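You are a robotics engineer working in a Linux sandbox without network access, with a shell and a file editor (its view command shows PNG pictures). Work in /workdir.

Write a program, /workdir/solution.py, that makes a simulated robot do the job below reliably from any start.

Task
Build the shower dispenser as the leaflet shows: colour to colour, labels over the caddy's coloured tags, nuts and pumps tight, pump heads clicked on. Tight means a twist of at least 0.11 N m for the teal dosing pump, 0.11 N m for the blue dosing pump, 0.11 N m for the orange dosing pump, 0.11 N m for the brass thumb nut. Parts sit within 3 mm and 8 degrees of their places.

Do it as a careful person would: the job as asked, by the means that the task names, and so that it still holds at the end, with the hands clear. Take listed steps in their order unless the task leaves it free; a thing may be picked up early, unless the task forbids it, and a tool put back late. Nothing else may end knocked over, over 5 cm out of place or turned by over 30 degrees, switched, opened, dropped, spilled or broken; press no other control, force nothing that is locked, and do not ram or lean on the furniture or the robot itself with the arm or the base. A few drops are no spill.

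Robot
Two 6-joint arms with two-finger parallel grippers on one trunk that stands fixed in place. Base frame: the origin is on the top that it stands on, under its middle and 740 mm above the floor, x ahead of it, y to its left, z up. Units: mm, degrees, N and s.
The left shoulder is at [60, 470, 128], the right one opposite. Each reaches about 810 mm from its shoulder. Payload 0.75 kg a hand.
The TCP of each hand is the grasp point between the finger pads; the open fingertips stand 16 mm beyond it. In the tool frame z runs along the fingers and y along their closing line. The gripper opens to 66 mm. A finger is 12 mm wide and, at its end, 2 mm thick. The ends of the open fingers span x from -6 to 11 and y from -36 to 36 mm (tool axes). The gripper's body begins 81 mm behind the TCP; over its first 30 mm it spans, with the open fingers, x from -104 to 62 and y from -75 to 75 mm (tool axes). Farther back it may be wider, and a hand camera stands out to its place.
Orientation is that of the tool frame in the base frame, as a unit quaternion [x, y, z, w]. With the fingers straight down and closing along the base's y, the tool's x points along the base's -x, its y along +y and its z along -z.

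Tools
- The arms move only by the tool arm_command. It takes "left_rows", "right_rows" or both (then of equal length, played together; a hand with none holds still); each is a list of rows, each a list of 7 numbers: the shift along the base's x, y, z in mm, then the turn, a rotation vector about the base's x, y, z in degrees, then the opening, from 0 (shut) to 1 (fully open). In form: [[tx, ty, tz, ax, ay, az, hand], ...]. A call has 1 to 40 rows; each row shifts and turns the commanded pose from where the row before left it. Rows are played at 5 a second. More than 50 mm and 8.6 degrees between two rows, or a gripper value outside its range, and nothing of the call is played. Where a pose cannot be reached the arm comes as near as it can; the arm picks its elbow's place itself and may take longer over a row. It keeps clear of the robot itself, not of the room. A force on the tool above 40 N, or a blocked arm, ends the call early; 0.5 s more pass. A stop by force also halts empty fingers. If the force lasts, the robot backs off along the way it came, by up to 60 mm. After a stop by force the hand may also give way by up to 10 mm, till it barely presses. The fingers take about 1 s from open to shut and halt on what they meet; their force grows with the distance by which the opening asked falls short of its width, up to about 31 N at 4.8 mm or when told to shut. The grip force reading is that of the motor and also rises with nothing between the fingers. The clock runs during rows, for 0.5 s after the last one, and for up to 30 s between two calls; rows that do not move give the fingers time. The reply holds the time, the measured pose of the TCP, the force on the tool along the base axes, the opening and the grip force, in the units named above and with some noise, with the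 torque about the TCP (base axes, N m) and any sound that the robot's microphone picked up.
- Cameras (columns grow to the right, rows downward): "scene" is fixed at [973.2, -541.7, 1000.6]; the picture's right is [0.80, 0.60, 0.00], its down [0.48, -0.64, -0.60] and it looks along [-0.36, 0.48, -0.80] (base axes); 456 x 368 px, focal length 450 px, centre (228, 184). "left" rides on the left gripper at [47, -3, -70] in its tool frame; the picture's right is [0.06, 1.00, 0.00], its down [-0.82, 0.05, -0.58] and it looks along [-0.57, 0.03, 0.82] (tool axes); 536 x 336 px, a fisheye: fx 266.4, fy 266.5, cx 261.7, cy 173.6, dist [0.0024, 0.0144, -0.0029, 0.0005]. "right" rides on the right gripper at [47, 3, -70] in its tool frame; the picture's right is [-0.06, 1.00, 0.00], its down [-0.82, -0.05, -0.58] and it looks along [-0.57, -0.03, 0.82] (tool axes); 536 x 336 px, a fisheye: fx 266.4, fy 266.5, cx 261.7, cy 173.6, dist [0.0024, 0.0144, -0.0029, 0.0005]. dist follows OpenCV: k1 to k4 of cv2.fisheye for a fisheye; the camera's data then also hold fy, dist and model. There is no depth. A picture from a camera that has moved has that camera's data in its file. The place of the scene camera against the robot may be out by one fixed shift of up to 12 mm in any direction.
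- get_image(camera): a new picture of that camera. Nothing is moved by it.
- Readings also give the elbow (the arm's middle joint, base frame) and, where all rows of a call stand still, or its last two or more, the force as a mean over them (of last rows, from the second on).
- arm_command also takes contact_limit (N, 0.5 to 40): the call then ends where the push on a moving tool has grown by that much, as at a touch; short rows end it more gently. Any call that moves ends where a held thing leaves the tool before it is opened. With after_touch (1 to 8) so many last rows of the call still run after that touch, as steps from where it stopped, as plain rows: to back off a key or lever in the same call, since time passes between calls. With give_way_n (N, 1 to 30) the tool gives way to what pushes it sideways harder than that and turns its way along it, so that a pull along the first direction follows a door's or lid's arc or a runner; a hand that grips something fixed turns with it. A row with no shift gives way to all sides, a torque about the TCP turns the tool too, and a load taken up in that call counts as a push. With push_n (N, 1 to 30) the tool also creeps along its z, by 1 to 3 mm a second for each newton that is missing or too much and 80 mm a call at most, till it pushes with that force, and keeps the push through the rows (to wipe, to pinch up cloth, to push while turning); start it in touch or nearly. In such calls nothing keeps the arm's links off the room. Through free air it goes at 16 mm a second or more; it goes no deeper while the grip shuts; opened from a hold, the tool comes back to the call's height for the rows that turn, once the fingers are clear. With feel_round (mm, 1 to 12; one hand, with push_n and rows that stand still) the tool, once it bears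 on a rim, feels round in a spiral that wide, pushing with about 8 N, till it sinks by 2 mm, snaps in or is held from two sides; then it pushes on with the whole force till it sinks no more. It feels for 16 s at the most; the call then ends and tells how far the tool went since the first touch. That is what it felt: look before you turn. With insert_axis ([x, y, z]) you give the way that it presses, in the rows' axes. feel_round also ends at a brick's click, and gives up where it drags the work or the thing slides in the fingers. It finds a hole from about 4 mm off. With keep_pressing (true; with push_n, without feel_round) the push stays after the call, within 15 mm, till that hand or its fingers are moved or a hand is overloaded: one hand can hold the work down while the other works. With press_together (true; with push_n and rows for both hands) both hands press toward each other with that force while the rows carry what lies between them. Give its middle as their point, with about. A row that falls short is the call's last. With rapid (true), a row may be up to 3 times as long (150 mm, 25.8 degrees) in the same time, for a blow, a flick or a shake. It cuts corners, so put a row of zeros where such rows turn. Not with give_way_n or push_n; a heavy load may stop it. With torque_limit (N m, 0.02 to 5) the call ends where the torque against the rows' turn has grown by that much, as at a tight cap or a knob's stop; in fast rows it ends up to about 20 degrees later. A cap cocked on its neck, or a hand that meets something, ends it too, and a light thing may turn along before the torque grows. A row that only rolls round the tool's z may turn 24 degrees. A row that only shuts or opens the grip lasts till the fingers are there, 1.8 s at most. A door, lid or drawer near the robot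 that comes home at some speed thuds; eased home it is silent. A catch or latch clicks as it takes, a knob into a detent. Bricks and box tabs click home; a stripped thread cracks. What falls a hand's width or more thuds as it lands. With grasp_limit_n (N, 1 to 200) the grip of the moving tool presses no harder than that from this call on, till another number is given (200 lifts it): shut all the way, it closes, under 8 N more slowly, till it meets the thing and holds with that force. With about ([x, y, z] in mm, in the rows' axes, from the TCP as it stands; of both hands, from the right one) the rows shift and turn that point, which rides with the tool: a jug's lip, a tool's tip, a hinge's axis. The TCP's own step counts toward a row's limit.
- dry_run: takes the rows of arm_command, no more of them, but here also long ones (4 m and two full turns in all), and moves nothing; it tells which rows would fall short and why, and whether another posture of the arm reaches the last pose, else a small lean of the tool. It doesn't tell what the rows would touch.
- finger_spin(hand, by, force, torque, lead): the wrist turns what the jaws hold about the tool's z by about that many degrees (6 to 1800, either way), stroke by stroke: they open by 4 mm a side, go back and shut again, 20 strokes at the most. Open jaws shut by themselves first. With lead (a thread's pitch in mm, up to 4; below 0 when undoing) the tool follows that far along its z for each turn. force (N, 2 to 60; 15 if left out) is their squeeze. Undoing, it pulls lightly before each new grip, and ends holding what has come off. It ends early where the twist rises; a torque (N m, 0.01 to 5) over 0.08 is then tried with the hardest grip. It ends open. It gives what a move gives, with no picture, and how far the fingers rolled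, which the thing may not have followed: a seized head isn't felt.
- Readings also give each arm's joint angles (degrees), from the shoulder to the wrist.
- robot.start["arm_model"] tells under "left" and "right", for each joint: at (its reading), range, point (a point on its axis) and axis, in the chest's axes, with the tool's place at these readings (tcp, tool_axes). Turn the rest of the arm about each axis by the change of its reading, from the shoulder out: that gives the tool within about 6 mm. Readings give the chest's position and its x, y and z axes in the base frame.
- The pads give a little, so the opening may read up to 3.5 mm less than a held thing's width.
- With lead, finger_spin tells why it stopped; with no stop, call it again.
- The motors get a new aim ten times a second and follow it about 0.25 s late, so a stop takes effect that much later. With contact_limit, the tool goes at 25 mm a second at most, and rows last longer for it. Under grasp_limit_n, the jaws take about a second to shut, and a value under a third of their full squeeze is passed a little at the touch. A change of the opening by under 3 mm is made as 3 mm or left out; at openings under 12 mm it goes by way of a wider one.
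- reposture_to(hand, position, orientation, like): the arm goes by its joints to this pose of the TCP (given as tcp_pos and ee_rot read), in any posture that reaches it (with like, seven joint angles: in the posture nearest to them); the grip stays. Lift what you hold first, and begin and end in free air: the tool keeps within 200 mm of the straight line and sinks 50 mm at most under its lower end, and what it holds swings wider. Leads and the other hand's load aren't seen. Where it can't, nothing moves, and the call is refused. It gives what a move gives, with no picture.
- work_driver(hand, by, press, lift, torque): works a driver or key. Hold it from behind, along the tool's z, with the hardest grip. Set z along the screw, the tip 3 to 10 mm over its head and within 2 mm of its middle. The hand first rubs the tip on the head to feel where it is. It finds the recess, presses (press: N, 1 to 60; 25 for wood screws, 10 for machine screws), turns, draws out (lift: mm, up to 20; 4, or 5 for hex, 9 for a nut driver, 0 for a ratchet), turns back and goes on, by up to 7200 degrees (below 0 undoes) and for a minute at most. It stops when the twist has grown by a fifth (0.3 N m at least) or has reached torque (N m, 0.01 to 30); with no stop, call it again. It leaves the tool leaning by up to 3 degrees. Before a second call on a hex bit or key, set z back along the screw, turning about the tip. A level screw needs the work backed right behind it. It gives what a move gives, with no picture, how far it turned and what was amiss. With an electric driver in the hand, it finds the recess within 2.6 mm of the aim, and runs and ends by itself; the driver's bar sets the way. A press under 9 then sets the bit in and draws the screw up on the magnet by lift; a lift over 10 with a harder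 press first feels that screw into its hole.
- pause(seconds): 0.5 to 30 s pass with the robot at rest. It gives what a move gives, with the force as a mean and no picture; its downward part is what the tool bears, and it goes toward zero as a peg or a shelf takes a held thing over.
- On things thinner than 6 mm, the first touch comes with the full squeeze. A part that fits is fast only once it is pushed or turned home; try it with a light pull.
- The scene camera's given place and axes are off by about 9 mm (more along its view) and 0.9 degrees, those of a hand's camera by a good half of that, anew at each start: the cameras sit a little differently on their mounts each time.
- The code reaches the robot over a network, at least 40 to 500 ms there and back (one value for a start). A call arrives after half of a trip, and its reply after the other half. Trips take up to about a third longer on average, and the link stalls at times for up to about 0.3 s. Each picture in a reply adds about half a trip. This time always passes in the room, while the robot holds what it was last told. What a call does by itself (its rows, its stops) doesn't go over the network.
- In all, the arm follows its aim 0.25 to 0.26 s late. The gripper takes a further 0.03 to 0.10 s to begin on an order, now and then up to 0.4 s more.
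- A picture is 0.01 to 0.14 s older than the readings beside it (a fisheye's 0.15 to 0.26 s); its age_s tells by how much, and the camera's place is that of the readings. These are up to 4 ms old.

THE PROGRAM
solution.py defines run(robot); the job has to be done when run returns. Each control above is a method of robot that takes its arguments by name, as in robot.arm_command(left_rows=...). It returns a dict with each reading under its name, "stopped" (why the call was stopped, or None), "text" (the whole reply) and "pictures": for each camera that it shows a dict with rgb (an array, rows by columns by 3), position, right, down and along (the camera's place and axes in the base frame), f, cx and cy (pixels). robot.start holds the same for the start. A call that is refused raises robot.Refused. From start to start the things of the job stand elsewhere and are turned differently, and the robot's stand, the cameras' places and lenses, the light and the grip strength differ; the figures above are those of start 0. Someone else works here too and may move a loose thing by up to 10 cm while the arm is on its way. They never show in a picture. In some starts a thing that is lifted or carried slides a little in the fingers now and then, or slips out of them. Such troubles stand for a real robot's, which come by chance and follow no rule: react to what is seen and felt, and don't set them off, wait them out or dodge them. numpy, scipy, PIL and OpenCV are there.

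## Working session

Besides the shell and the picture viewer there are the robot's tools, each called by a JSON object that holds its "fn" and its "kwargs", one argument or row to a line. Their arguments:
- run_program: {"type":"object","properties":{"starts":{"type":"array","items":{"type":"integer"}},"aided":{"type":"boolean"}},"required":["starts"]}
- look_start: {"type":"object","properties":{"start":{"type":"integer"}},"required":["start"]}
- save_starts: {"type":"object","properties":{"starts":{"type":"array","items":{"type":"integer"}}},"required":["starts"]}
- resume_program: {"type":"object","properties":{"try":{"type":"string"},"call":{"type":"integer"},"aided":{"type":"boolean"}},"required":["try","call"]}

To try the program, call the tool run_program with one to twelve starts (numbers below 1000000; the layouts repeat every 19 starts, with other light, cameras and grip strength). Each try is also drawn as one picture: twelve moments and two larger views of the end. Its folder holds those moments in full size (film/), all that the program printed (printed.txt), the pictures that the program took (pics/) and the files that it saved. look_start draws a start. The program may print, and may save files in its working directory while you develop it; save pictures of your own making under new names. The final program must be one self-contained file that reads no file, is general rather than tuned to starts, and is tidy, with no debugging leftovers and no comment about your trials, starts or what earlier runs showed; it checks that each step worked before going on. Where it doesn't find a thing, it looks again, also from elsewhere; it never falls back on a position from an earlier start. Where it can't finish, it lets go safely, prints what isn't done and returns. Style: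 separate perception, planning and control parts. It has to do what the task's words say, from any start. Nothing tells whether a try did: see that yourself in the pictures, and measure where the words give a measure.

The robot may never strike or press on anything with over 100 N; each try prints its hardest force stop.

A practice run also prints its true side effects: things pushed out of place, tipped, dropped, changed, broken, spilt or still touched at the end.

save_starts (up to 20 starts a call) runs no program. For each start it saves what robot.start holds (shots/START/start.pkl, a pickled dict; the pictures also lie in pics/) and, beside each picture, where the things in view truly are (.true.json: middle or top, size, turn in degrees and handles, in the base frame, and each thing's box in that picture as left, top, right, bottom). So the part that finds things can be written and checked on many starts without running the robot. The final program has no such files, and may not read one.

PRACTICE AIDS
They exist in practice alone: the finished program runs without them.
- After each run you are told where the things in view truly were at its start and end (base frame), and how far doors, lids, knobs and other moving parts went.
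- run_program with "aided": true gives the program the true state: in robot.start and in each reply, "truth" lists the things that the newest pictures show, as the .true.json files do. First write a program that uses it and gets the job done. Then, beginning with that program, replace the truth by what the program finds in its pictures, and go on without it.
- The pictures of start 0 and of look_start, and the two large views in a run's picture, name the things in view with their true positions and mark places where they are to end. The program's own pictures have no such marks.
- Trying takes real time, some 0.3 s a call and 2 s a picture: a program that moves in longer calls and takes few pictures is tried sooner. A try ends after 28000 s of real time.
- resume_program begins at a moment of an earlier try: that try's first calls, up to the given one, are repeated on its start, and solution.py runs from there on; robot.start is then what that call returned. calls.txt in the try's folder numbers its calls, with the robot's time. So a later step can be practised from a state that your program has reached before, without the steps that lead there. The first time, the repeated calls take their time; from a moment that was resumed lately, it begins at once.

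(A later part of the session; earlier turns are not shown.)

View /tmp/m0.png

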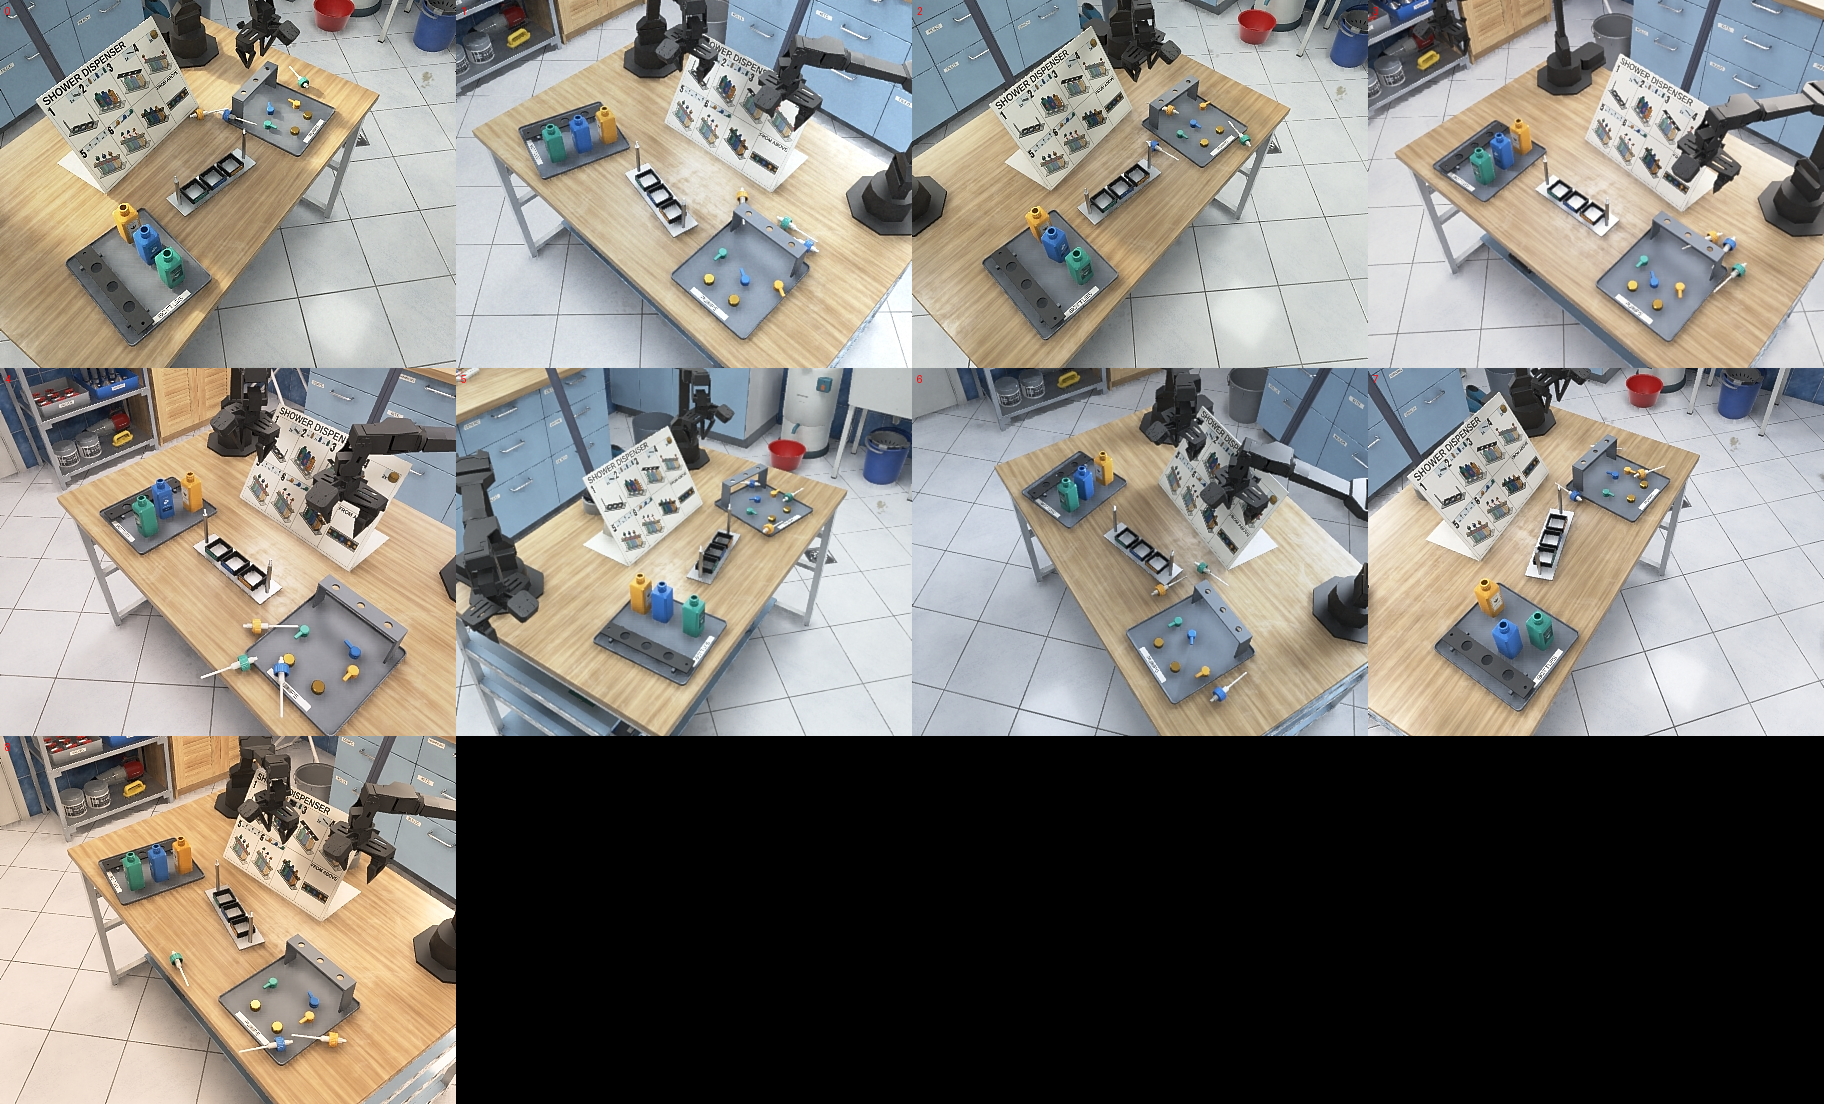

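View /tmp/m1.png

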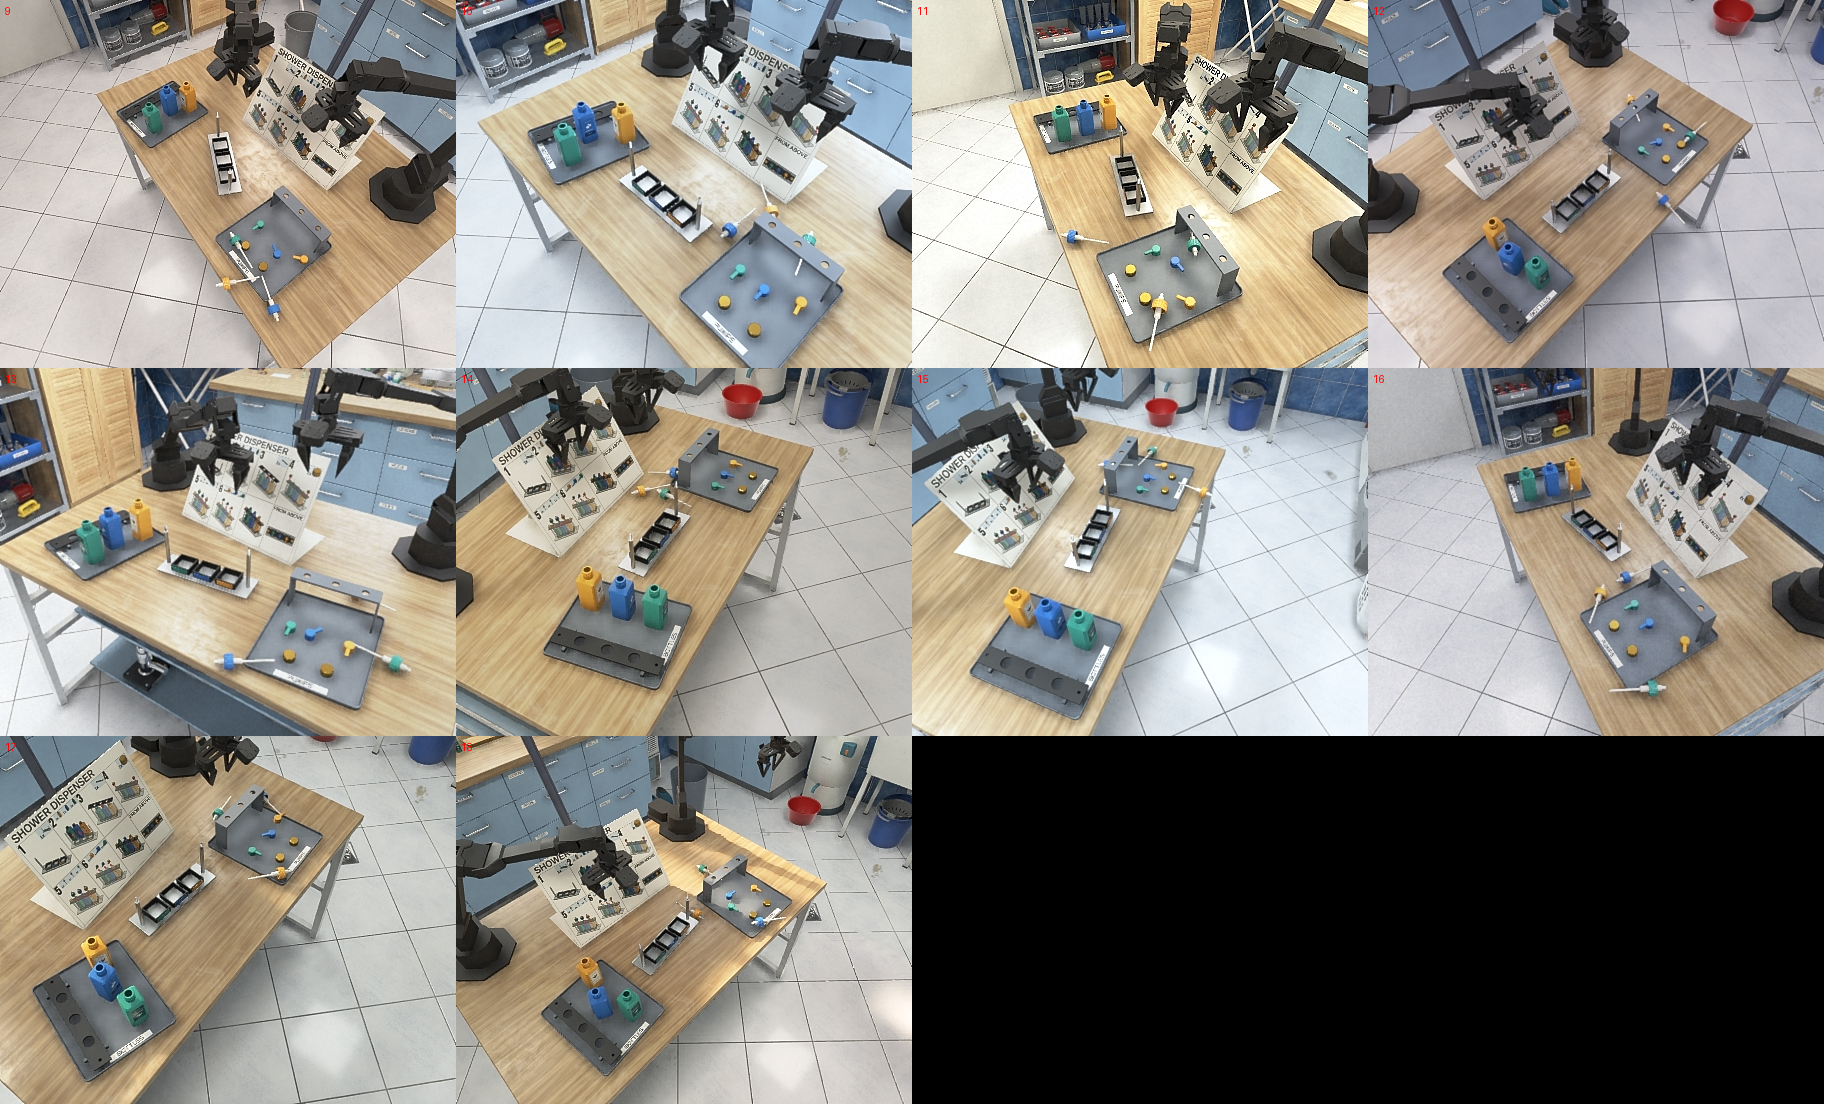

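```bash
cd /workdir; python3 -c "
import pickle, numpy as np, json
np.set_printoptions(precision=1,suppress=True,linewidth=200)
for i in range(19):
    s=pickle.load(open(f'shots/{i}/start.pkl','rb'))
    m=s['arm_model']
    p=s['pictures']
    print(i,s['chest position'],m['left']['point'][1],m['right']['point'][1],s['left_tcp_pos'],s['right_tcp_pos'],p['scene']['position'],p['scene']['f'],p['scene']['rgb'].shape,p['left']['rgb'].shape,p['left']['f'],p['left']['cx'],p['left']['cy'],p['right']['f'],p['right']['cx'],p['right']['cy'])
"
python3 -c "
from PIL import Image, ImageDraw
W=Image.new('RGB',(536*3,336*4))
for j,(i,c) in enumerate([(1,'left'),(1,'right'),(3,'left'),(4,'left'),(4,'right'),(8,'left'),(8,'right'),(9,'left'),(10,'right'),(12,'right'),(14,'right'),(18,'right')]):
    im=Image.open(f'shots/{i}/pics/000_{c}.png').convert('RGB'); ImageDraw.Draw(im).text((5,5),str(i)+c,fill='red'); W.paste(im,((j%3)*536,(j//3)*336))
W.save('/tmp/m0.png')"
```

```text
0 [-0.1, -0.0, 128.0] [60.0, 470.0, 0.0] [60.0, -470.0, 0.0] [429.5, 333.2, 217.7] [386.1, -629.9, 206.8] [ 973.2 -541.7 1000.6] 449.8 (368, 456, 3) (336, 536, 3) 266.4 261.7 173.6 266.4 261.7 173.6
1 [0.0, -0.0, 128.1] [60.0, 470.0, 0.0] [60.0, -470.0, 0.0] [279.0, 219.4, 300.5] [275.0, -84.5, 269.8] [1087.9  652.1 1119.6] 505.5 (368, 456, 3) (336, 536, 3) 266.4 261.7 173.6 266.4 261.7 173.6
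2 [-0.1, -0.0, 127.9] [60.0, 470.0, 0.0] [60.0, -470.0, 0.0] [361.0, 209.3, 217.6] [368.4, -661.7, 207.4] [ 969.3 -523.7  986.8] 411.2 (368, 456, 3) (336, 536, 3) 266.4 261.7 173.6 266.4 261.7 173.6
3 [-0.1, -0.0, 128.0] [60.0, 470.0, 0.0] [60.0, -470.0, 0.0] [381.0, 310.9, 263.1] [373.3, -652.8, 206.3] [1153.3  649.2 1174.6] 505.5 (368, 456, 3) (336, 536, 3) 266.4 261.7 173.6 266.4 261.7 173.6
4 [-0.0, -0.0, 128.1] [60.0, 470.0, 0.0] [60.0, -470.0, 0.0] [365.4, 202.0, 217.9] [337.1, -100.3, 239.6] [948.  507.7 773.1] 387.7 (368, 456, 3) (336, 536, 3) 266.4 261.7 173.6 266.4 261.7 173.6
5 [-0.1, 0.1, 128.0] [60.0, 470.0, 0.0] [60.0, -470.0, 0.0] [301.0, 185.9, 270.3] [358.6, -676.7, 206.1] [ 1077.2 -1088.8  1029.1] 505.5 (368, 456, 3) (336, 536, 3) 266.4 261.7 173.6 266.4 261.7 173.6
6 [-0.3, 0.0, 127.9] [60.0, 470.0, 0.0] [60.0, -470.0, 0.0] [302.1, 184.1, 288.7] [277.2, -75.1, 271.2] [ 937.3  725.  1206.4] 481.0 (368, 456, 3) (336, 536, 3) 266.4 261.7 173.6 266.4 261.7 173.6
7 [0.1, 0.0, 128.2] [60.0, 470.0, 0.0] [60.0, -470.0, 0.0] [330.3, 257.3, 284.4] [375.4, -649.7, 204.3] [ 958.9 -651.7  985.9] 427.0 (368, 456, 3) (336, 536, 3) 266.4 261.7 173.6 266.4 261.7 173.6
8 [0.1, 0.0, 128.1] [60.0, 470.0, 0.0] [60.0, -470.0, 0.0] [308.2, 283.9, 291.0] [286.0, -12.9, 215.6] [1070.2  843.2 1041.2] 505.5 (368, 456, 3) (336, 536, 3) 266.4 261.7 173.6 266.4 261.7 173.6
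9 [0.2, -0.2, 128.0] [60.0, 470.0, 0.0] [60.0, -470.0, 0.0] [306.5, 286.3, 283.9] [346.6, -55.2, 215.9] [846.8 582.8 935.9] 322.0 (368, 456, 3) (336, 536, 3) 266.4 261.7 173.6 266.4 261.7 173.6
10 [-0.1, -0.0, 128.1] [60.0, 470.0, 0.0] [60.0, -470.0, 0.0] [289.9, 203.1, 267.3] [277.1, -75.7, 254.9] [896.2 489.8 818.9] 408.7 (368, 456, 3) (336, 536, 3) 266.4 261.7 173.6 266.4 261.7 173.6
11 [-0.2, -0.2, 127.9] [60.0, 470.0, 0.0] [60.0, -470.0, 0.0] [315.8, 275.5, 312.1] [348.6, -44.4, 215.2] [778.4 714.5 746.4] 362.1 (368, 456, 3) (336, 536, 3) 266.4 261.7 173.6 266.4 261.7 173.6
12 [0.1, -0.0, 128.0] [60.0, 470.0, 0.0] [60.0, -470.0, 0.0] [290.1, 203.6, 290.4] [331.6, -115.4, 216.7] [1013.  -587.7 1207.1] 460.5 (368, 456, 3) (336, 536, 3) 266.4 261.7 173.6 266.4 261.7 173.6
13 [-0.1, 0.2, 128.1] [60.0, 470.0, 0.0] [60.0, -470.0, 0.0] [293.4, 198.1, 289.4] [349.5, -30.3, 215.4] [1172.5  493.9  698.9] 419.8 (368, 456, 3) (336, 536, 3) 266.4 261.7 173.6 266.4 261.7 173.6
14 [0.2, 0.0, 128.1] [60.0, 470.0, 0.0] [60.0, -470.0, 0.0] [317.5, 156.4, 256.0] [269.7, -100.3, 270.9] [ 969.5 -894.1  970.8] 505.5 (368, 456, 3) (336, 536, 3) 266.4 261.7 173.6 266.4 261.7 173.6
15 [0.1, -0.1, 128.1] [60.0, 470.0, 0.0] [60.0, -470.0, 0.0] [328.4, 259.3, 278.4] [341.9, -76.3, 216.0] [ 899.9 -639.3  816.7] 367.1 (368, 456, 3) (336, 536, 3) 266.4 261.7 173.6 266.4 261.7 173.6
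16 [0.2, 0.0, 128.1] [60.0, 470.0, 0.0] [60.0, -470.0, 0.0] [303.3, 183.4, 269.3] [360.8, -673.6, 210.1] [821.8 705.2 800.5] 352.1 (368, 456, 3) (336, 536, 3) 266.4 261.7 173.6 266.4 261.7 173.6
17 [-0.2, -0.0, 127.9] [60.0, 470.0, 0.0] [60.0, -470.0, 0.0] [383.7, 274.1, 218.2] [366.1, -664.6, 204.6] [1003.9 -550.  1043. ] 465.7 (368, 456, 3) (336, 536, 3) 266.4 261.7 173.6 266.4 261.7 173.6
18 [-0.0, 0.2, 128.0] [60.0, 470.0, 0.0] [60.0, -470.0, 0.0] [282.0, 758.3, 231.6] [338.1, -94.1, 216.5] [ 985.5 -435.2  942.8] 342.5 (368, 456, 3) (336, 536, 3) 266.4 261.7 173.6 266.4 261.7 173.6
```

View /tmp/m0.png

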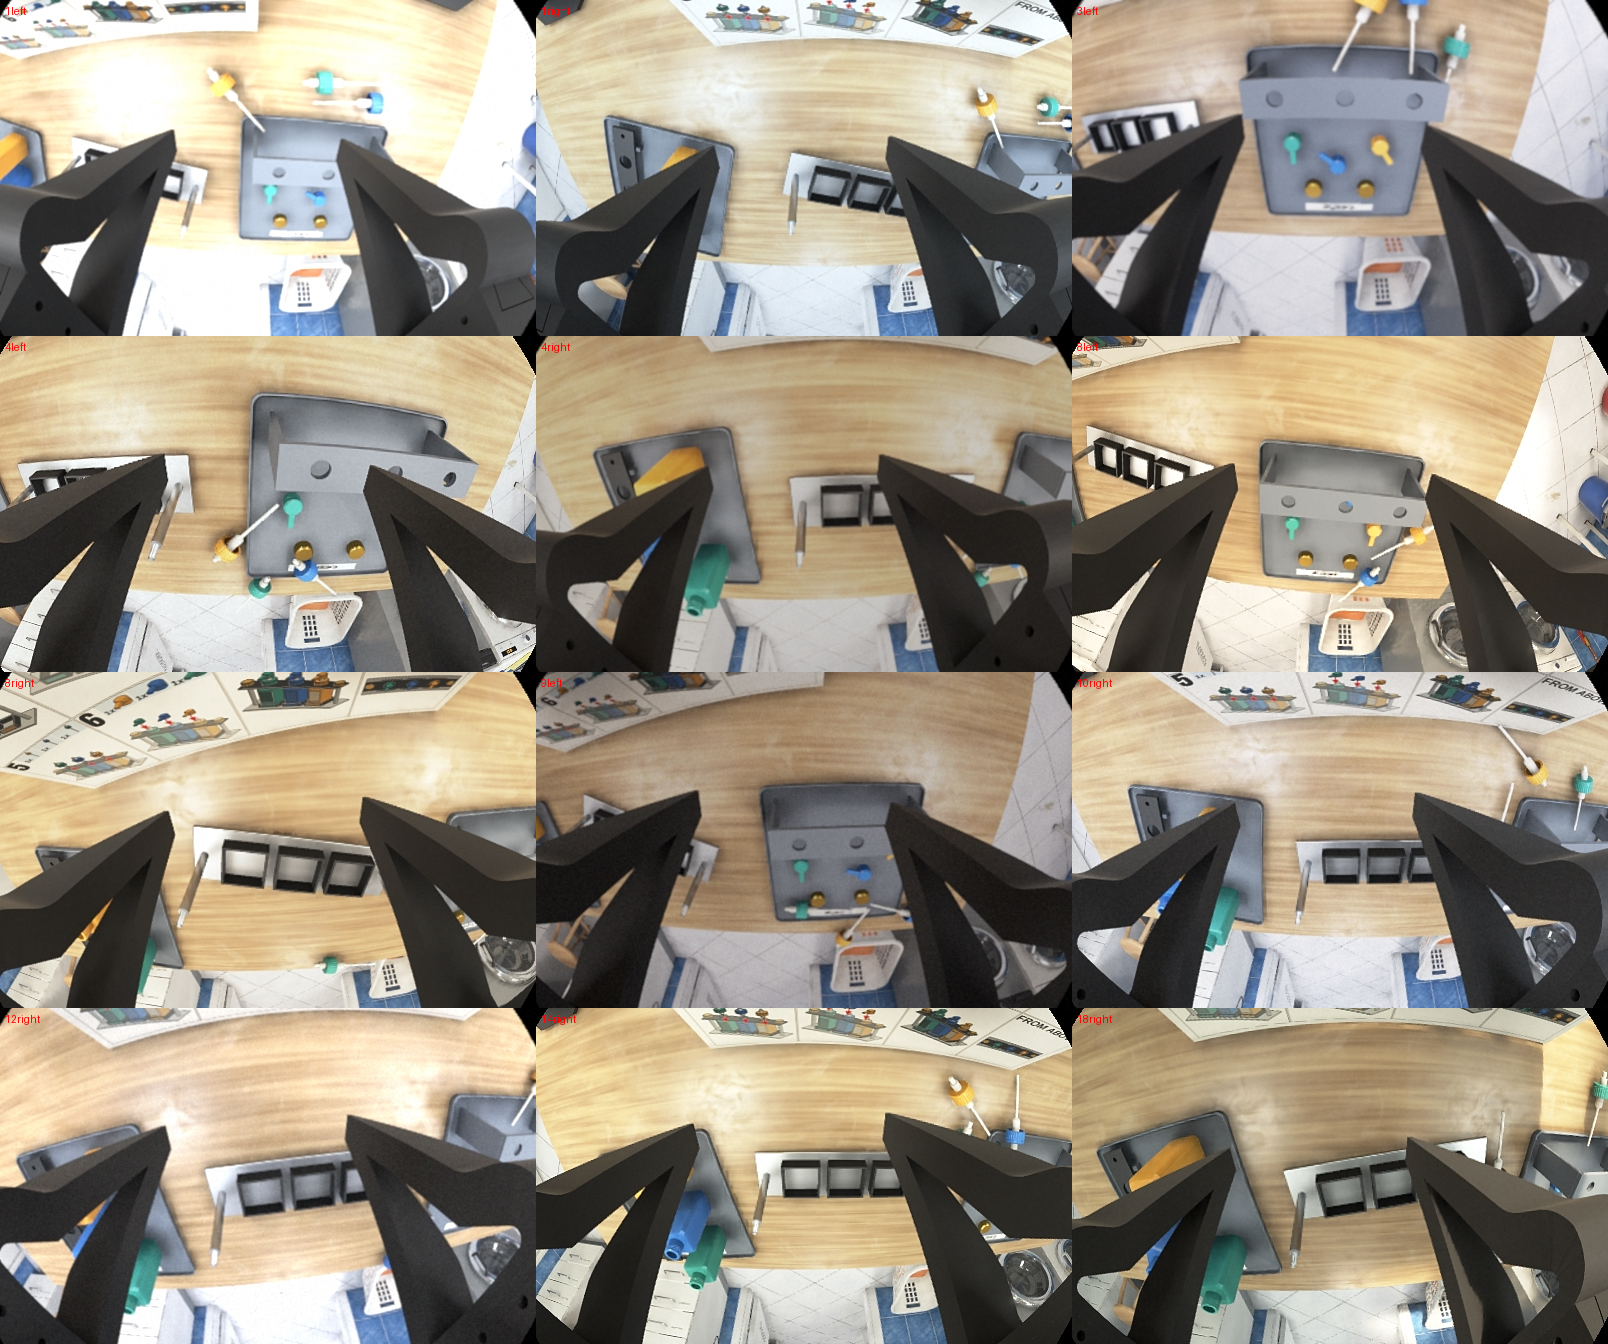

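{"fn": "look_start", "kwargs": {
  "start": 4
}}

```text
time: 0.0
left_tcp_pos: [365.4, 202.0, 217.9]
left_ee_rot: [0.002, 1.0, 0.007, -0.009]
left_force: [-0.6, -0.6, 0.7]
left_wrist_torque: [0.02, -0.02, -0.03]
left_gripper_width: 65.9
left_finger_force: 0.0
left_joint angles: [41.2, 10.0, 0.0, 79.1, 0.1, 92.1, 41.0]
left_elbow: [142.9, 396.9, 413.0]
right_tcp_pos: [337.1, -100.3, 239.6]
right_ee_rot: [-0.004, 1.0, -0.009, -0.008]
right_force: [0.5, 0.1, 0.1]
right_wrist_torque: [0.01, -0.03, 0.0]
right_gripper_width: 65.9
right_finger_force: 0.0
right_joint angles: [53.2, 23.1, 0.0, 55.6, 0.1, 102.7, 52.6]
right_elbow: [163.1, -331.8, 379.9]
chest position: [-0.0, -0.0, 128.1]
chest axes: [[1.0, -0.0002, 0.0], [0.0002, 1.0, 0.0], [0.0, 0.0, 1.0]]
pictures: runs/002_start4/pics/000_scene.png, runs/002_start4/pics/000_right.png, runs/002_start4/pics/000_left.png
```

```bash
mkdir -p /workdir/dev; cd /workdir; cat > solution.py <<'EOF'
import time, os, sys
import numpy as np
def show(tag, r):
    print('==', tag, r.get('stopped'), list(r.get('pictures', {}).keys()))
    print(r['text'])
def run(robot):
    print(os.getcwd(), sys.version, [a for a in dir(robot) if not a.startswith('_')])
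    print(list(robot.start.keys()))
    t=time.time()
    r = robot.arm_command(left_rows=[[0,0,20,0,0,0,1]]*2); show('up', r); print(time.time()-t)
    print({k:v for k,v in r.items() if k not in('pictures','text')})
    for i in range(3):
        t=time.time()
        r = robot.arm_command(left_rows=[[0,0,0,0,0,0,1]]*2); print(r['time'], r['left_tcp_pos'], r['left_ee_rot'], time.time()-t)
    for i in range(6):
        r = robot.arm_command(left_rows=[[1,0,0,0,0,0,1]]); print(r['time'], r['left_tcp_pos'], r['left_ee_rot'])
    t=time.time()
    r = robot.get_image(camera='left'); print(time.time()-t); print({k:v for k,v in r.items() if k not in('pictures',)})
    r = robot.dry_run(left_rows=[[60,-333,-120,0,0,0,1]]); print(r)
    r = robot.dry_run(left_rows=[[60,-230,-120,0,0,0,1]]); print(r)
    r = robot.pause(seconds=0.5); show('pause', r)
EOF
```

```text
(no output)
```

{"fn": "run_program", "kwargs": {
  "starts": [0],
  "aided": true
}}

```text
start 0: the program ran to its end; ended at 10 s after 14 calls; force stops 0; side effects: none; picture: runs/003_start0/film.png
truly, at the start (base frame, mm): dispenser caddy middle [489.0, 51.0, 64.0], turned 79.0 degrees; teal pump bottle middle [588.0, -236.0, 65.0], turned 80.0 degrees; blue pump bottle middle [507.0, -221.0, 65.0], turned 80.0 degrees; orange pump bottle middle [427.0, -206.0, 65.0], turned 80.0 degrees; locking bar middle [497.0, -341.0, 19.0], turned 170.0 degrees; teal dosing pump middle [459.0, 558.0, 15.0], turned 58.0 degrees; teal pump head middle [508.0, 314.0, 13.0], turned 92.0 degrees; blue dosing pump middle [414.0, 271.0, 25.0], turned 87.0 degrees; blue pump head middle [464.0, 378.0, 13.0], turned -140.0 degrees; orange dosing pump middle [324.0, 250.0, 15.0], turned 55.0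 degrees; orange pump head middle [513.0, 441.0, 13.0], turned -89.0 degrees; brass thumb nut middle [577.0, 342.0, 12.0], turned 92.0 degrees; brass thumb nut middle [574.0, 422.0, 12.0], turned 92.0 degrees; pump parts tray middle [501.0, 380.0, 49.0], turned 92.0 degrees; dispenser leaflet middle [180.0, 50.0, 133.0], turned 92.0 degrees; pump bottle tray middle [510.0, -273.0, 8.0], turned 80.0 degrees
truly, at the end (base frame, mm): dispenser caddy middle [489.0, 51.0, 64.0], turned 79.0 degrees; teal pump bottle middle [588.0, -236.0, 65.0], turned 80.0 degrees; blue pump bottle middle [507.0, -221.0, 65.0], turned 80.0 degrees; orange pump bottle middle [427.0, -206.0, 65.0], turned 80.0 degrees; locking bar middle [497.0, -341.0, 19.0], turned 170.0 degrees; teal dosing pump middle [459.0, 558.0, 15.0], turned 58.0 degrees; teal pump head middle [508.0, 314.0, 13.0], turned 92.0 degrees; blue dosing pump middle [414.0, 271.0, 25.0], turned 87.0 degrees; blue pump head middle [464.0, 378.0, 13.0], turned -140.0 degrees; orange dosing pump middle [324.0, 250.0, 15.0], turned 55.0 degrees; orange pump head middle [513.0, 441.0, 13.0], turned -89.0 degrees; brass thumb nut middle [577.0, 342.0, 12.0], turned 92.0 degrees; brass thumb nut middle [574.0, 422.0, 12.0], turned 92.0 degrees; pump parts tray middle [501.0, 380.0, 49.0], turned 92.0 degrees; dispenser leaflet middle [180.0, 50.0, 133.0], turned 92.0 degrees; pump bottle tray middle [510.0, -273.0, 8.0], turned 80.0 degrees
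cking bar', 'centre': [497.0, -341.0, 19.0], 'size': [262.0, 44.0, 6.0], 'yaw': 170.0, 'tilt': 0, 'foot_top_z': [16.0, 22.0]}, {'name': 'teal dosing pump', 'centre': [459.0, 558.0, 15.0], 'size': [32.0, 32.0, 125.0], 'yaw': 58.0, 'tilt': 88, 'foot_top_z': [-9.0, 38.0]}, {'name': 'teal pump head', 'centre': [508.0, 314.0, 13.0], 'size': [23.0, 44.0, 18.0], 'yaw': 92.0, 'tilt': 0, 'foot_top_z': [4.0, 22.0]}, {'name': 'blue dosing pump', 'centre': [414.0, 271.0, 25.0], 'size': [32.0, 32.0, 125.0], 'yaw': 87.0, 'tilt': 86, 'foot_top_z': [2.0, 48.0]}, {'name': 'blue pump head', 'centre': [464.0, 378.0, 13.0], 'size': [23.0, 44.0, 18.0], 'yaw': -140.0, 'tilt': 0, 'foot_top_z': [4.0, 22.0]}, {'name': 'orange dosing pump', 'centre': [324.0, 250.0, 15.0], 'size': [32.0, 32.0, 125.0], 'yaw': 55.0, 'tilt': 88, 'foot_top_z': [-4.0, 33.0]}, {'name': 'orange pump head', 'centre': [513.0, 441.0, 13.0], 'size': [23.0, 44.0, 18.0], 'yaw': -89.0, 'tilt': 0, 'foot_top_z': [4.0, 22.0]}, {'name': 'brass thumb nut', 'centre': [577.0, 342.0, 12.0], 'size': [26.0, 26.0, 16.0], 'yaw': 92.0, 'tilt': 0, 'foot_top_z': [4.0, 20.0]}, {'name': 'brass thumb nut', 'centre': [574.0, 422.0, 12.0], 'size': [26.0, 26.0, 16.0], 'yaw': 92.0, 'tilt': 0, 'foot_top_z': [4.0, 20.0]}, {'name': 'pump parts tray', 'centre': [501.0, 380.0, 49.0], 'size': [240.0, 270.0, 97.0], 'yaw': 92.0, 'tilt': 0, 'foot_top_z': [0.0, 97.0]}, {'name': 'dispenser leaflet', 'centre': [180.0, 50.0, 133.0], 'size': [420.0, 193.0, 265.0], 'yaw': 92.0, 'tilt': 0, 'foot_top_z': [0.0, 265.0]}, {'name': 'pump bottle tray', 'centre': [510.0, -273.0, 8.0], 'size': [240.0, 280.0, 16.0], 'yaw': 80.0, 'tilt': 0, 'foot_top_z': [0.0, 16.0]}], 'pictures': {}}
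== pause None []
time: 9.8
left_tcp_pos: [433.0, 332.6, 258.0]
left_ee_rot: [0.002, 1.0, 0.005, -0.012]
left_force: [-6.2, 1.4, -3.2]
left_mean force: [-6.47, 1.9, -3.84]
left_wrist_torque: [0.01, -0.07, 0.08]
left_gripper_width: 66.0
left_finger_force: 0.1
left_joint angles: [20.3, 9.0, 0.0, 72.8, 0.0, 99.7, 20.0]
left_elbow: [158.9, 432.9, 415.1]
right_tcp_pos: [386.2, -629.9, 206.8]
right_ee_rot: [0.002, 1.0, 0.004, -0.012]
right_force: [-0.7, -0.5, -0.1]
right_mean force: [-0.37, 0.37, -0.19]
right_wrist_torque: [0.0, -0.04, 0.01]
right_gripper_width: 66.0
right_finger_force: 0.1
right_joint angles: [-26.0, 1.8, 0.0, 91.9, -0.1, 87.8, -25.9]
right_elbow: [122.1, -500.1, 425.9]
chest position: [-0.1, -0.0, 128.0]
chest axes: [[1.0, 0.0, 0.0], [0.0, 1.0, 0.0], [0.0, 0.0, 1.0]]
```

```bash
cd /workdir; ls -R runs | head -50; cut -c1-900 runs/003_start0/printed.txt; cat runs/003_start0/calls.txt
```

```text
runs:
002_start4
003_start0

runs/002_start4:
pics

runs/002_start4/pics:
000_left.json
000_left.png
000_right.json
000_right.png
000_scene.json
000_scene.png

runs/003_start0:
calls.txt
film
film.png
pics
printed.txt
solution.py

runs/003_start0/film:
00_0s.png
01_0s.png
02_0s.png
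03_5s.png
04_5s.png
05_5s.png
06_5s.png
07_5s.png
08_5s.png
09_10s.png
10_10s.png
11_10s.png

runs/003_start0/pics:
000_left.json
000_left.png
000_right.json
000_right.png
000_scene.json
000_scene.png
012_left.json
012_left.png
/workdir/runs/003_start0 3.13.15 (main, Aug  5 2026, 12:25:43) [GCC 15.3.0] ['Refused', 'start']
['stopped', 'text', 'time', 'left_tcp_pos', 'left_ee_rot', 'left_force', 'left_wrist_torque', 'left_gripper_width', 'left_finger_force', 'left_joint angles', 'left_elbow', 'right_tcp_pos', 'right_ee_rot', 'right_force', 'right_wrist_torque', 'right_gripper_width', 'right_finger_force', 'right_joint angles', 'right_elbow', 'chest position', 'chest axes', 'truth', 'pictures', 'arm_model']
== up None []
time: 1.0
left_tcp_pos: [427.0, 333.8, 257.7]
left_ee_rot: [0.002, 1.0, 0.004, -0.011]
left_force: [-6.0, 1.8, -3.3]
left_wrist_torque: [0.02, -0.1, 0.0]
left_gripper_width: 66.0
left_finger_force: 0.1
left_joint angles: [20.4, 7.7, 0.0, 74.7, 0.0, 99.1, 20.2]
left_elbow: [152.9, 435.0, 417.1]
right_tcp_pos: [386.2, -629.9, 206.8]
right_ee_rot: [0.002, 1.0, 0.004, -0.012]
right_force: [-0.4, 0.4, 0.0]
right_wrist_torque: [0.02, -0.03, 0.02]
right_gripper_width: 66.0
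right_finger_force: 0.0
right_joint angles: [-26.0, 1.8, 0.0, 91.9, -0.1, 87.8, -25.9]
right_elbow: [122.1, -500.1, 425.9]
left joints allow a turn about the tool's z of: [190.0, -150.0]
chest position: [-0.1, -0.0, 128.0]
chest axes: [[1.0, 0.0, 0.0], [0.0, 1.0, 0.0], [0.0, 0.0, 1.0]]
1.0661954879760742
{'stopped': None, 'time': 1.0, 'left_tcp_pos': [427.0, 333.8, 257.7], 'left_ee_rot': [0.002, 1.0, 0.004, -0.011], 'left_force': [-6.0, 1.8, -3.3], 'left_wrist_torque': [0.02, -0.1, 0.0], 'left_gripper_width': 66.0, 'left_finger_force': 0.1, 'left_joint angles': [20.4, 7.7, 0.0, 74.7, 0.0, 99.1, 20.2], 'left_elbow': [152.9, 435.0, 417.1], 'right_tcp_pos': [386.2, -629.9, 206.8], 'right_ee_rot': [0.002, 1.0, 0.004, -0.012], 'right_force': [-0.4, 0.4, 0.0], 'right_wrist_torque': [0.02, -0.03, 0.02], 'right_gripper_width': 66.0, 'right_finger_force': 0.0, 'right_joint angles': [-26.0, 1.8, 0.0, 91.9, -0.1, 87.8, -25.9], 'right_elbow': [122.1, -500.1, 425.9], "left joints allow a turn about the tool's z of": [190.0, -150.0], 'chest position': [-0.1, -0.0, 128.0], 'chest axes': [[1.0, 0.0, 0.0], [0.0, 1.0, 0.0], [0.0, 0.0, 1.0]], 'truth': [{'name': 'dispenser caddy', 'centre': [489.0, 51.0, 64
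1.9 [426.9, 333.8, 258.0] [0.002, 1.0, 0.005, -0.012] 0.9364168643951416
2.9 [426.9, 333.8, 258.0] [0.002, 1.0, 0.005, -0.012] 0.9068570137023926
3.9 [426.9, 333.8, 258.0] [0.002, 1.0, 0.005, -0.012] 0.8941667079925537
4.7 [428.0, 333.4, 258.1] [0.002, 1.0, 0.005, -0.012]
5.4 [428.4, 333.3, 258.2] [0.002, 1.0, 0.005, -0.012]
6.2 [429.1, 333.2, 257.2] [0.001, 1.0, 0.005, -0.013]
7.0 [431.3, 332.3, 257.2] [0.002, 1.0, 0.005, -0.012]
7.7 [432.1, 332.4, 257.8] [0.002, 1.0, 0.005, -0.012]
8.5 [433.0, 332.6, 257.9] [0.002, 1.0, 0.005, -0.012]
0.9376218318939209
{'stopped': None, 'text': 'taken', 'taken': '', 'truth': [{'name': 'dispenser caddy', 'centre': [489.0, 51.0, 64.0], 'size': [266.0, 80.0, 128.0], 'yaw': 79.0, 'tilt': 0, 'foot_top_z': [0.0, 128.0]}, {'name': 'teal pump bottle', 'centre': [588.0, -236.0, 65.0], 'size': [48.0, 48.0, 122.0], 'yaw': 80.0, 'tilt': 0, 'foot_top_z': [4.0, 126.0]}, {'name': 'blue pump bottle', 'centre': [507.0, -221.0, 65.0], 'size': [48.0, 48.0, 122.0], 'yaw': 80.0, 'tilt': 0, 'foot_top_z': [4.0, 126.0]}, {'name': 'orange pump bottle', 'centre': [427.0, -206.0, 65.0], 'size': [48.0, 48.0, 122.0], 'yaw': 80.0, 'tilt': 0, 'foot_top_z': [4.0, 126.0]}, {'name': 'locking bar', 'centre': [497.0, -341.0, 19.0], 'size': [262.0, 44.0, 6.0], 'yaw': 170.0, 'tilt': 0, 'foot_top_z': [16.0, 22.0]}, {'name': 'teal dosing pump', 'centre': [459.0, 558.0, 15.0], 'size': [32.0, 32.0, 125.0], 'yaw': 58.0, 'tilt': 88, 'foot_top_z'
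{'stopped': None, 'text': 'left hand would fall short: row 1 (row 1: the arm is stretched; short by 113.0 mm and 0.0 degrees; no clear posture reaches the last pose from here)', 'left hand would fall short': 'row 1 (row 1: the arm is stretched; short by 113.0 mm and 0.0 degrees; no clear posture reaches the last pose from here)', 'truth': [{'name': 'dispenser caddy', 'centre': [489.0, 51.0, 64.0], 'size': [266.0, 80.0, 128.0], 'yaw': 79.0, 'tilt': 0, 'foot_top_z': [0.0, 128.0]}, {'name': 'teal pump bottle', 'centre': [588.0, -236.0, 65.0], 'size': [48.0, 48.0, 122.0], 'yaw': 80.0, 'tilt': 0, 'foot_top_z': [4.0, 126.0]}, {'name': 'blue pump bottle', 'centre': [507.0, -221.0, 65.0], 'size': [48.0, 48.0, 122.0], 'yaw': 80.0, 'tilt': 0, 'foot_top_z': [4.0, 126.0]}, {'name': 'orange pump bottle', 'centre': [427.0, -206.0, 65.0], 'size': [48.0, 48.0, 122.0], 'yaw': 80.0, 'tilt': 0, 'foot_top_z
{'stopped': None, 'text': 'every row is in reach', 'every row is in reach': '', 'truth': [{'name': 'dispenser caddy', 'centre': [489.0, 51.0, 64.0], 'size': [266.0, 80.0, 128.0], 'yaw': 79.0, 'tilt': 0, 'foot_top_z': [0.0, 128.0]}, {'name': 'teal pump bottle', 'centre': [588.0, -236.0, 65.0], 'size': [48.0, 48.0, 122.0], 'yaw': 80.0, 'tilt': 0, 'foot_top_z': [4.0, 126.0]}, {'name': 'blue pump bottle', 'centre': [507.0, -221.0, 65.0], 'size': [48.0, 48.0, 122.0], 'yaw': 80.0, 'tilt': 0, 'foot_top_z': [4.0, 126.0]}, {'name': 'orange pump bottle', 'centre': [427.0, -206.0, 65.0], 'size': [48.0, 48.0, 122.0], 'yaw': 80.0, 'tilt': 0, 'foot_top_z': [4.0, 126.0]}, {'name': 'locking bar', 'centre': [497.0, -341.0, 19.0], 'size': [262.0, 44.0, 6.0], 'yaw': 170.0, 'tilt': 0, 'foot_top_z': [16.0, 22.0]}, {'name': 'teal dosing pump', 'centre': [459.0, 558.0, 15.0], 'size': [32.0, 32.0, 125.0], 'yaw'
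== pause None []
time: 9.8
left_tcp_pos: [433.0, 332.6, 258.0]
left_ee_rot: [0.002, 1.0, 0.005, -0.012]
left_force: [-6.2, 1.4, -3.2]
left_mean force: [-6.47, 1.9, -3.84]
left_wrist_torque: [0.01, -0.07, 0.08]
left_gripper_width: 66.0
left_finger_force: 0.1
left_joint angles: [20.3, 9.0, 0.0, 72.8, 0.0, 99.7, 20.0]
left_elbow: [158.9, 432.9, 415.1]
right_tcp_pos: [386.2, -629.9, 206.8]
right_ee_rot: [0.002, 1.0, 0.004, -0.012]
right_force: [-0.7, -0.5, -0.1]
right_mean force: [-0.37, 0.37, -0.19]
right_wrist_torque: [0.0, -0.04, 0.01]
right_gripper_width: 66.0
right_finger_force: 0.1
right_joint angles: [-26.0, 1.8, 0.0, 91.9, -0.1, 87.8, -25.9]
right_elbow: [122.1, -500.1, 425.9]
chest position: [-0.1, -0.0, 128.0]
chest axes: [[1.0, 0.0, 0.0], [0.0, 1.0, 0.0], [0.0, 0.0, 1.0]]
1 1.0 s arm_command
2 1.9 s arm_command
3 2.9 s arm_command
4 3.9 s arm_command
5 4.7 s arm_command
6 5.4 s arm_command
7 6.2 s arm_command
8 7.0 s arm_command
9 7.7 s arm_command
10 8.5 s arm_command
11 8.6 s get_image
12 8.7 s dry_run
13 8.7 s dry_run
14 9.8 s pause
```

View /workdir/runs/003_start0/film.png

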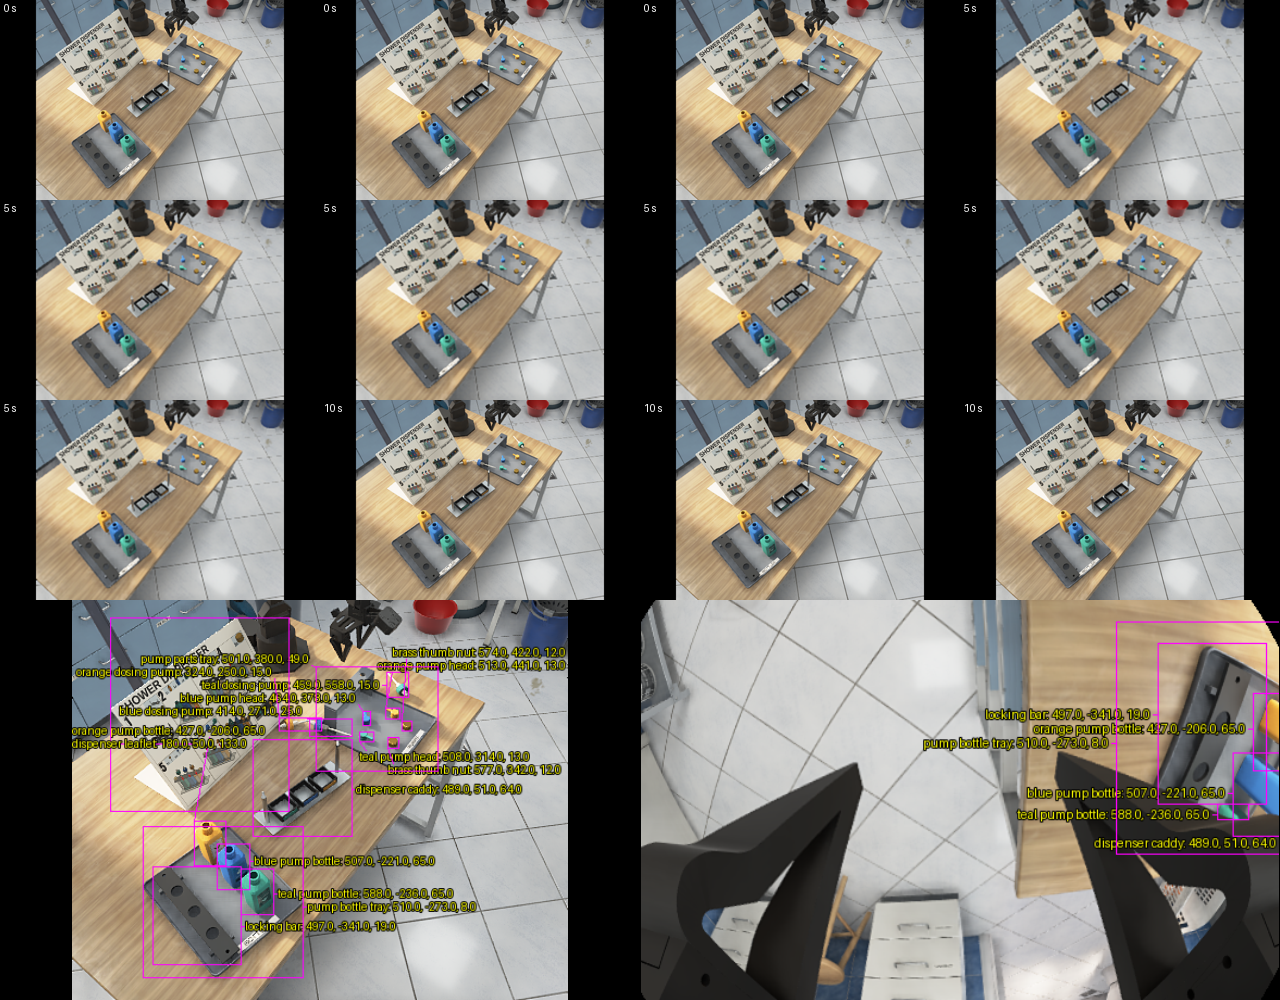

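```bash
cd /workdir/dev; cat > geo.py <<'EOF'
import math
import numpy as np
import cv2
from scipy.spatial.transform import Rotation

X, Y, Z = np.eye(3)


def unit(v):
    v = np.asarray(v, float)
    return v / max(np.linalg.norm(v), 1e-12)


def rot(vector_deg):
    """Rotation matrix of a rotation vector given in degrees."""
    return cv2.Rodrigues(np.radians(np.asarray(vector_deg, float)))[0]


def rotvec(R):
    """Rotation vector, in degrees, of a rotation matrix."""
    return np.degrees(Rotation.from_matrix(R).as_rotvec())


def pose(R=None, p=(0, 0, 0)):
    T = np.eye(4)
    if R is not None:
        T[:3, :3] = R
    T[:3, 3] = p
    return T


def inv(T):
    return pose(T[:3, :3].T, -T[:3, :3].T @ T[:3, 3])


def apply(T, points):
    return np.asarray(points, float) @ T[:3, :3].T + T[:3, 3]


def wrap(angle, period=360.0):
    return (angle + period / 2) % period - period / 2
EOF
cat > /tmp/k.py <<'EOF'
import sys; sys.path.insert(0,'/workdir/dev')
from geo import *
import pickle
np.set_printoptions(precision=3,suppress=True,linewidth=200)
for st in (0,1,4):
  s=pickle.load(open(f'/workdir/shots/{st}/start.pkl','rb'))
  for h in ('left','right'):
    m=s['arm_model'][h]
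    # bring to zero
    T=np.eye(4); out=[]
    for a,p,ax in zip(m['at'],m['point'],m['axis']):
        p=np.array(p);ax=np.array(ax)
        out.append((apply(T,p),T[:3,:3]@ax))
        R=rot(-a*ax); T=T@pose(R,p-R@p)
    print(h); 
    for o in out: print('  ',o[0],o[1])
    print(T@pose(np.array(m['tool_axes']).T,m['tcp']))
    c=s['pictures'][h]
    Tt=pose(Rotation.from_quat(s[h+'_ee_rot']).as_matrix(),s[h+'_tcp_pos'])
    print(inv(Tt)@pose(np.array([c['right'],c['down'],c['along']]).T,c['position']))
EOF
python3 /tmp/k.py
```

```text
left
   [ 60. 470. -48.] [ 0.  0. -1.]
   [ 60. 470.   0.] [0. 1. 0.]
   [ 60. 470.   0.] [0. 0. 0.]
   [119.527 470.034 300.023] [ 0.  1. -0.]
   [119.508 469.989 500.024] [ 0. -0. -1.]
   [119.499 469.95  599.978] [ 0.  1. -0.]
   [119.452 469.934 704.704] [ 0. -0. -1.]
[[  1.      0.001  -0.001 119.322]
 [ -0.001   1.      0.    470.   ]
 [  0.001   0.      1.    799.628]
 [  0.      0.      0.      1.   ]]
[[  0.062  -0.817  -0.573  47.484]
 [  0.998   0.05    0.036  -3.128]
 [ -0.     -0.574   0.819 -69.391]
 [  0.      0.      0.      1.   ]]
right
   [  60. -470.  -48.] [0. 0. 1.]
   [  60. -470.    0.] [-0.  1.  0.]
   [  60. -470.    0.] [0. 0. 0.]
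   [ 119.532 -469.973  300.006] [-0.  1. -0.]
   [ 119.512 -469.969  500.074] [ 0. -0.  1.]
   [ 119.508 -470.012  600.018] [-0.  1.  0.]
   [ 119.525 -469.99   704.755] [ 0. -0.  1.]
[[   1.      -0.001   -0.001  119.47 ]
 [   0.001    1.      -0.    -470.078]
 [   0.001    0.       1.     799.786]
 [   0.       0.       0.       1.   ]]
[[ -0.059  -0.817  -0.574  46.909]
 [  0.998  -0.049  -0.033   1.883]
 [ -0.001  -0.575   0.818 -70.381]
 [  0.      0.      0.      1.   ]]
left
   [ 60. 470. -48.] [ 0.  0. -1.]
   [ 60. 470.   0.] [-0.  1.  0.]
   [ 60. 470.   0.] [0. 0. 0.]
   [119.532 470.03  300.027] [-0.  1. -0.]
   [119.486 469.989 500.025] [ 0. -0. -1.]
   [119.454 470.002 599.987] [-0.  1.  0.]
   [119.361 470.026 704.804] [ 0. -0. -1.]
[[  1.      0.001  -0.001 119.311]
 [ -0.001   1.      0.    470.022]
 [  0.001  -0.      1.    799.821]
 [  0.      0.      0.      1.   ]]
[[  0.06   -0.817  -0.573  47.328]
 [  0.998   0.049   0.035  -2.92 ]
 [ -0.001  -0.574   0.819 -69.284]
 [  0.      0.      0.      1.   ]]
right
   [  60. -470.  -48.] [0. 0. 1.]
   [  60. -470.    0.] [-0.  1.  0.]
   [  60. -470.    0.] [0. 0. 0.]
   [ 119.532 -469.997  300.047] [-0.  1.  0.]
   [ 119.473 -470.038  500.082] [-0. -0.  1.]
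   [ 119.523 -470.039  600.007] [-0.  1.  0.]
   [ 119.473 -470.009  704.732] [-0. -0.  1.]
[[   1.      -0.001   -0.001  119.393]
 [   0.001    1.      -0.    -470.045]
 [   0.001    0.       1.     799.756]
 [   0.       0.       0.       1.   ]]
[[ -0.058  -0.817  -0.574  46.634]
 [  0.998  -0.049  -0.031   1.962]
 [ -0.002  -0.574   0.819 -70.496]
 [  0.      0.      0.      1.   ]]
left
   [ 60. 470. -48.] [ 0.  0. -1.]
   [ 60. 470.   0.] [0. 1. 0.]
   [ 60. 470.   0.] [0. 0. 0.]
   [119.468 470.004 300.022] [0. 1. 0.]
   [119.514 469.943 500.088] [-0.  0. -1.]
   [119.487 469.951 600.088] [ 0.  1. -0.]
   [119.485 469.988 704.815] [-0.  0. -1.]
[[  1.      0.001  -0.001 119.429]
 [ -0.001   1.     -0.    470.047]
 [  0.001  -0.      1.    799.838]
 [  0.      0.      0.      1.   ]]
[[  0.061  -0.816  -0.575  47.443]
 [  0.998   0.049   0.036  -3.01 ]
 [ -0.001  -0.576   0.818 -69.405]
 [  0.      0.      0.      1.   ]]
right
   [  60. -470.  -48.] [0. 0. 1.]
   [  60. -470.    0.] [0. 1. 0.]
   [  60. -470.    0.] [0. 0. 0.]
   [ 119.489 -469.968  300.048] [ 0.  1. -0.]
   [ 119.47  -470.006  500.008] [-0. -0.  1.]
   [ 119.469 -469.995  600.027] [0. 1. 0.]
   [ 119.434 -470.006  704.757] [ 0. -0.  1.]
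[[   1.      -0.001   -0.001  119.358]
 [   0.001    1.      -0.    -470.058]
 [   0.001    0.       1.     799.784]
 [   0.       0.       0.       1.   ]]
[[ -0.058  -0.816  -0.575  47.008]
 [  0.998  -0.048  -0.032   2.102]
 [ -0.001  -0.576   0.818 -70.203]
 [  0.      0.      0.      1.   ]]
```

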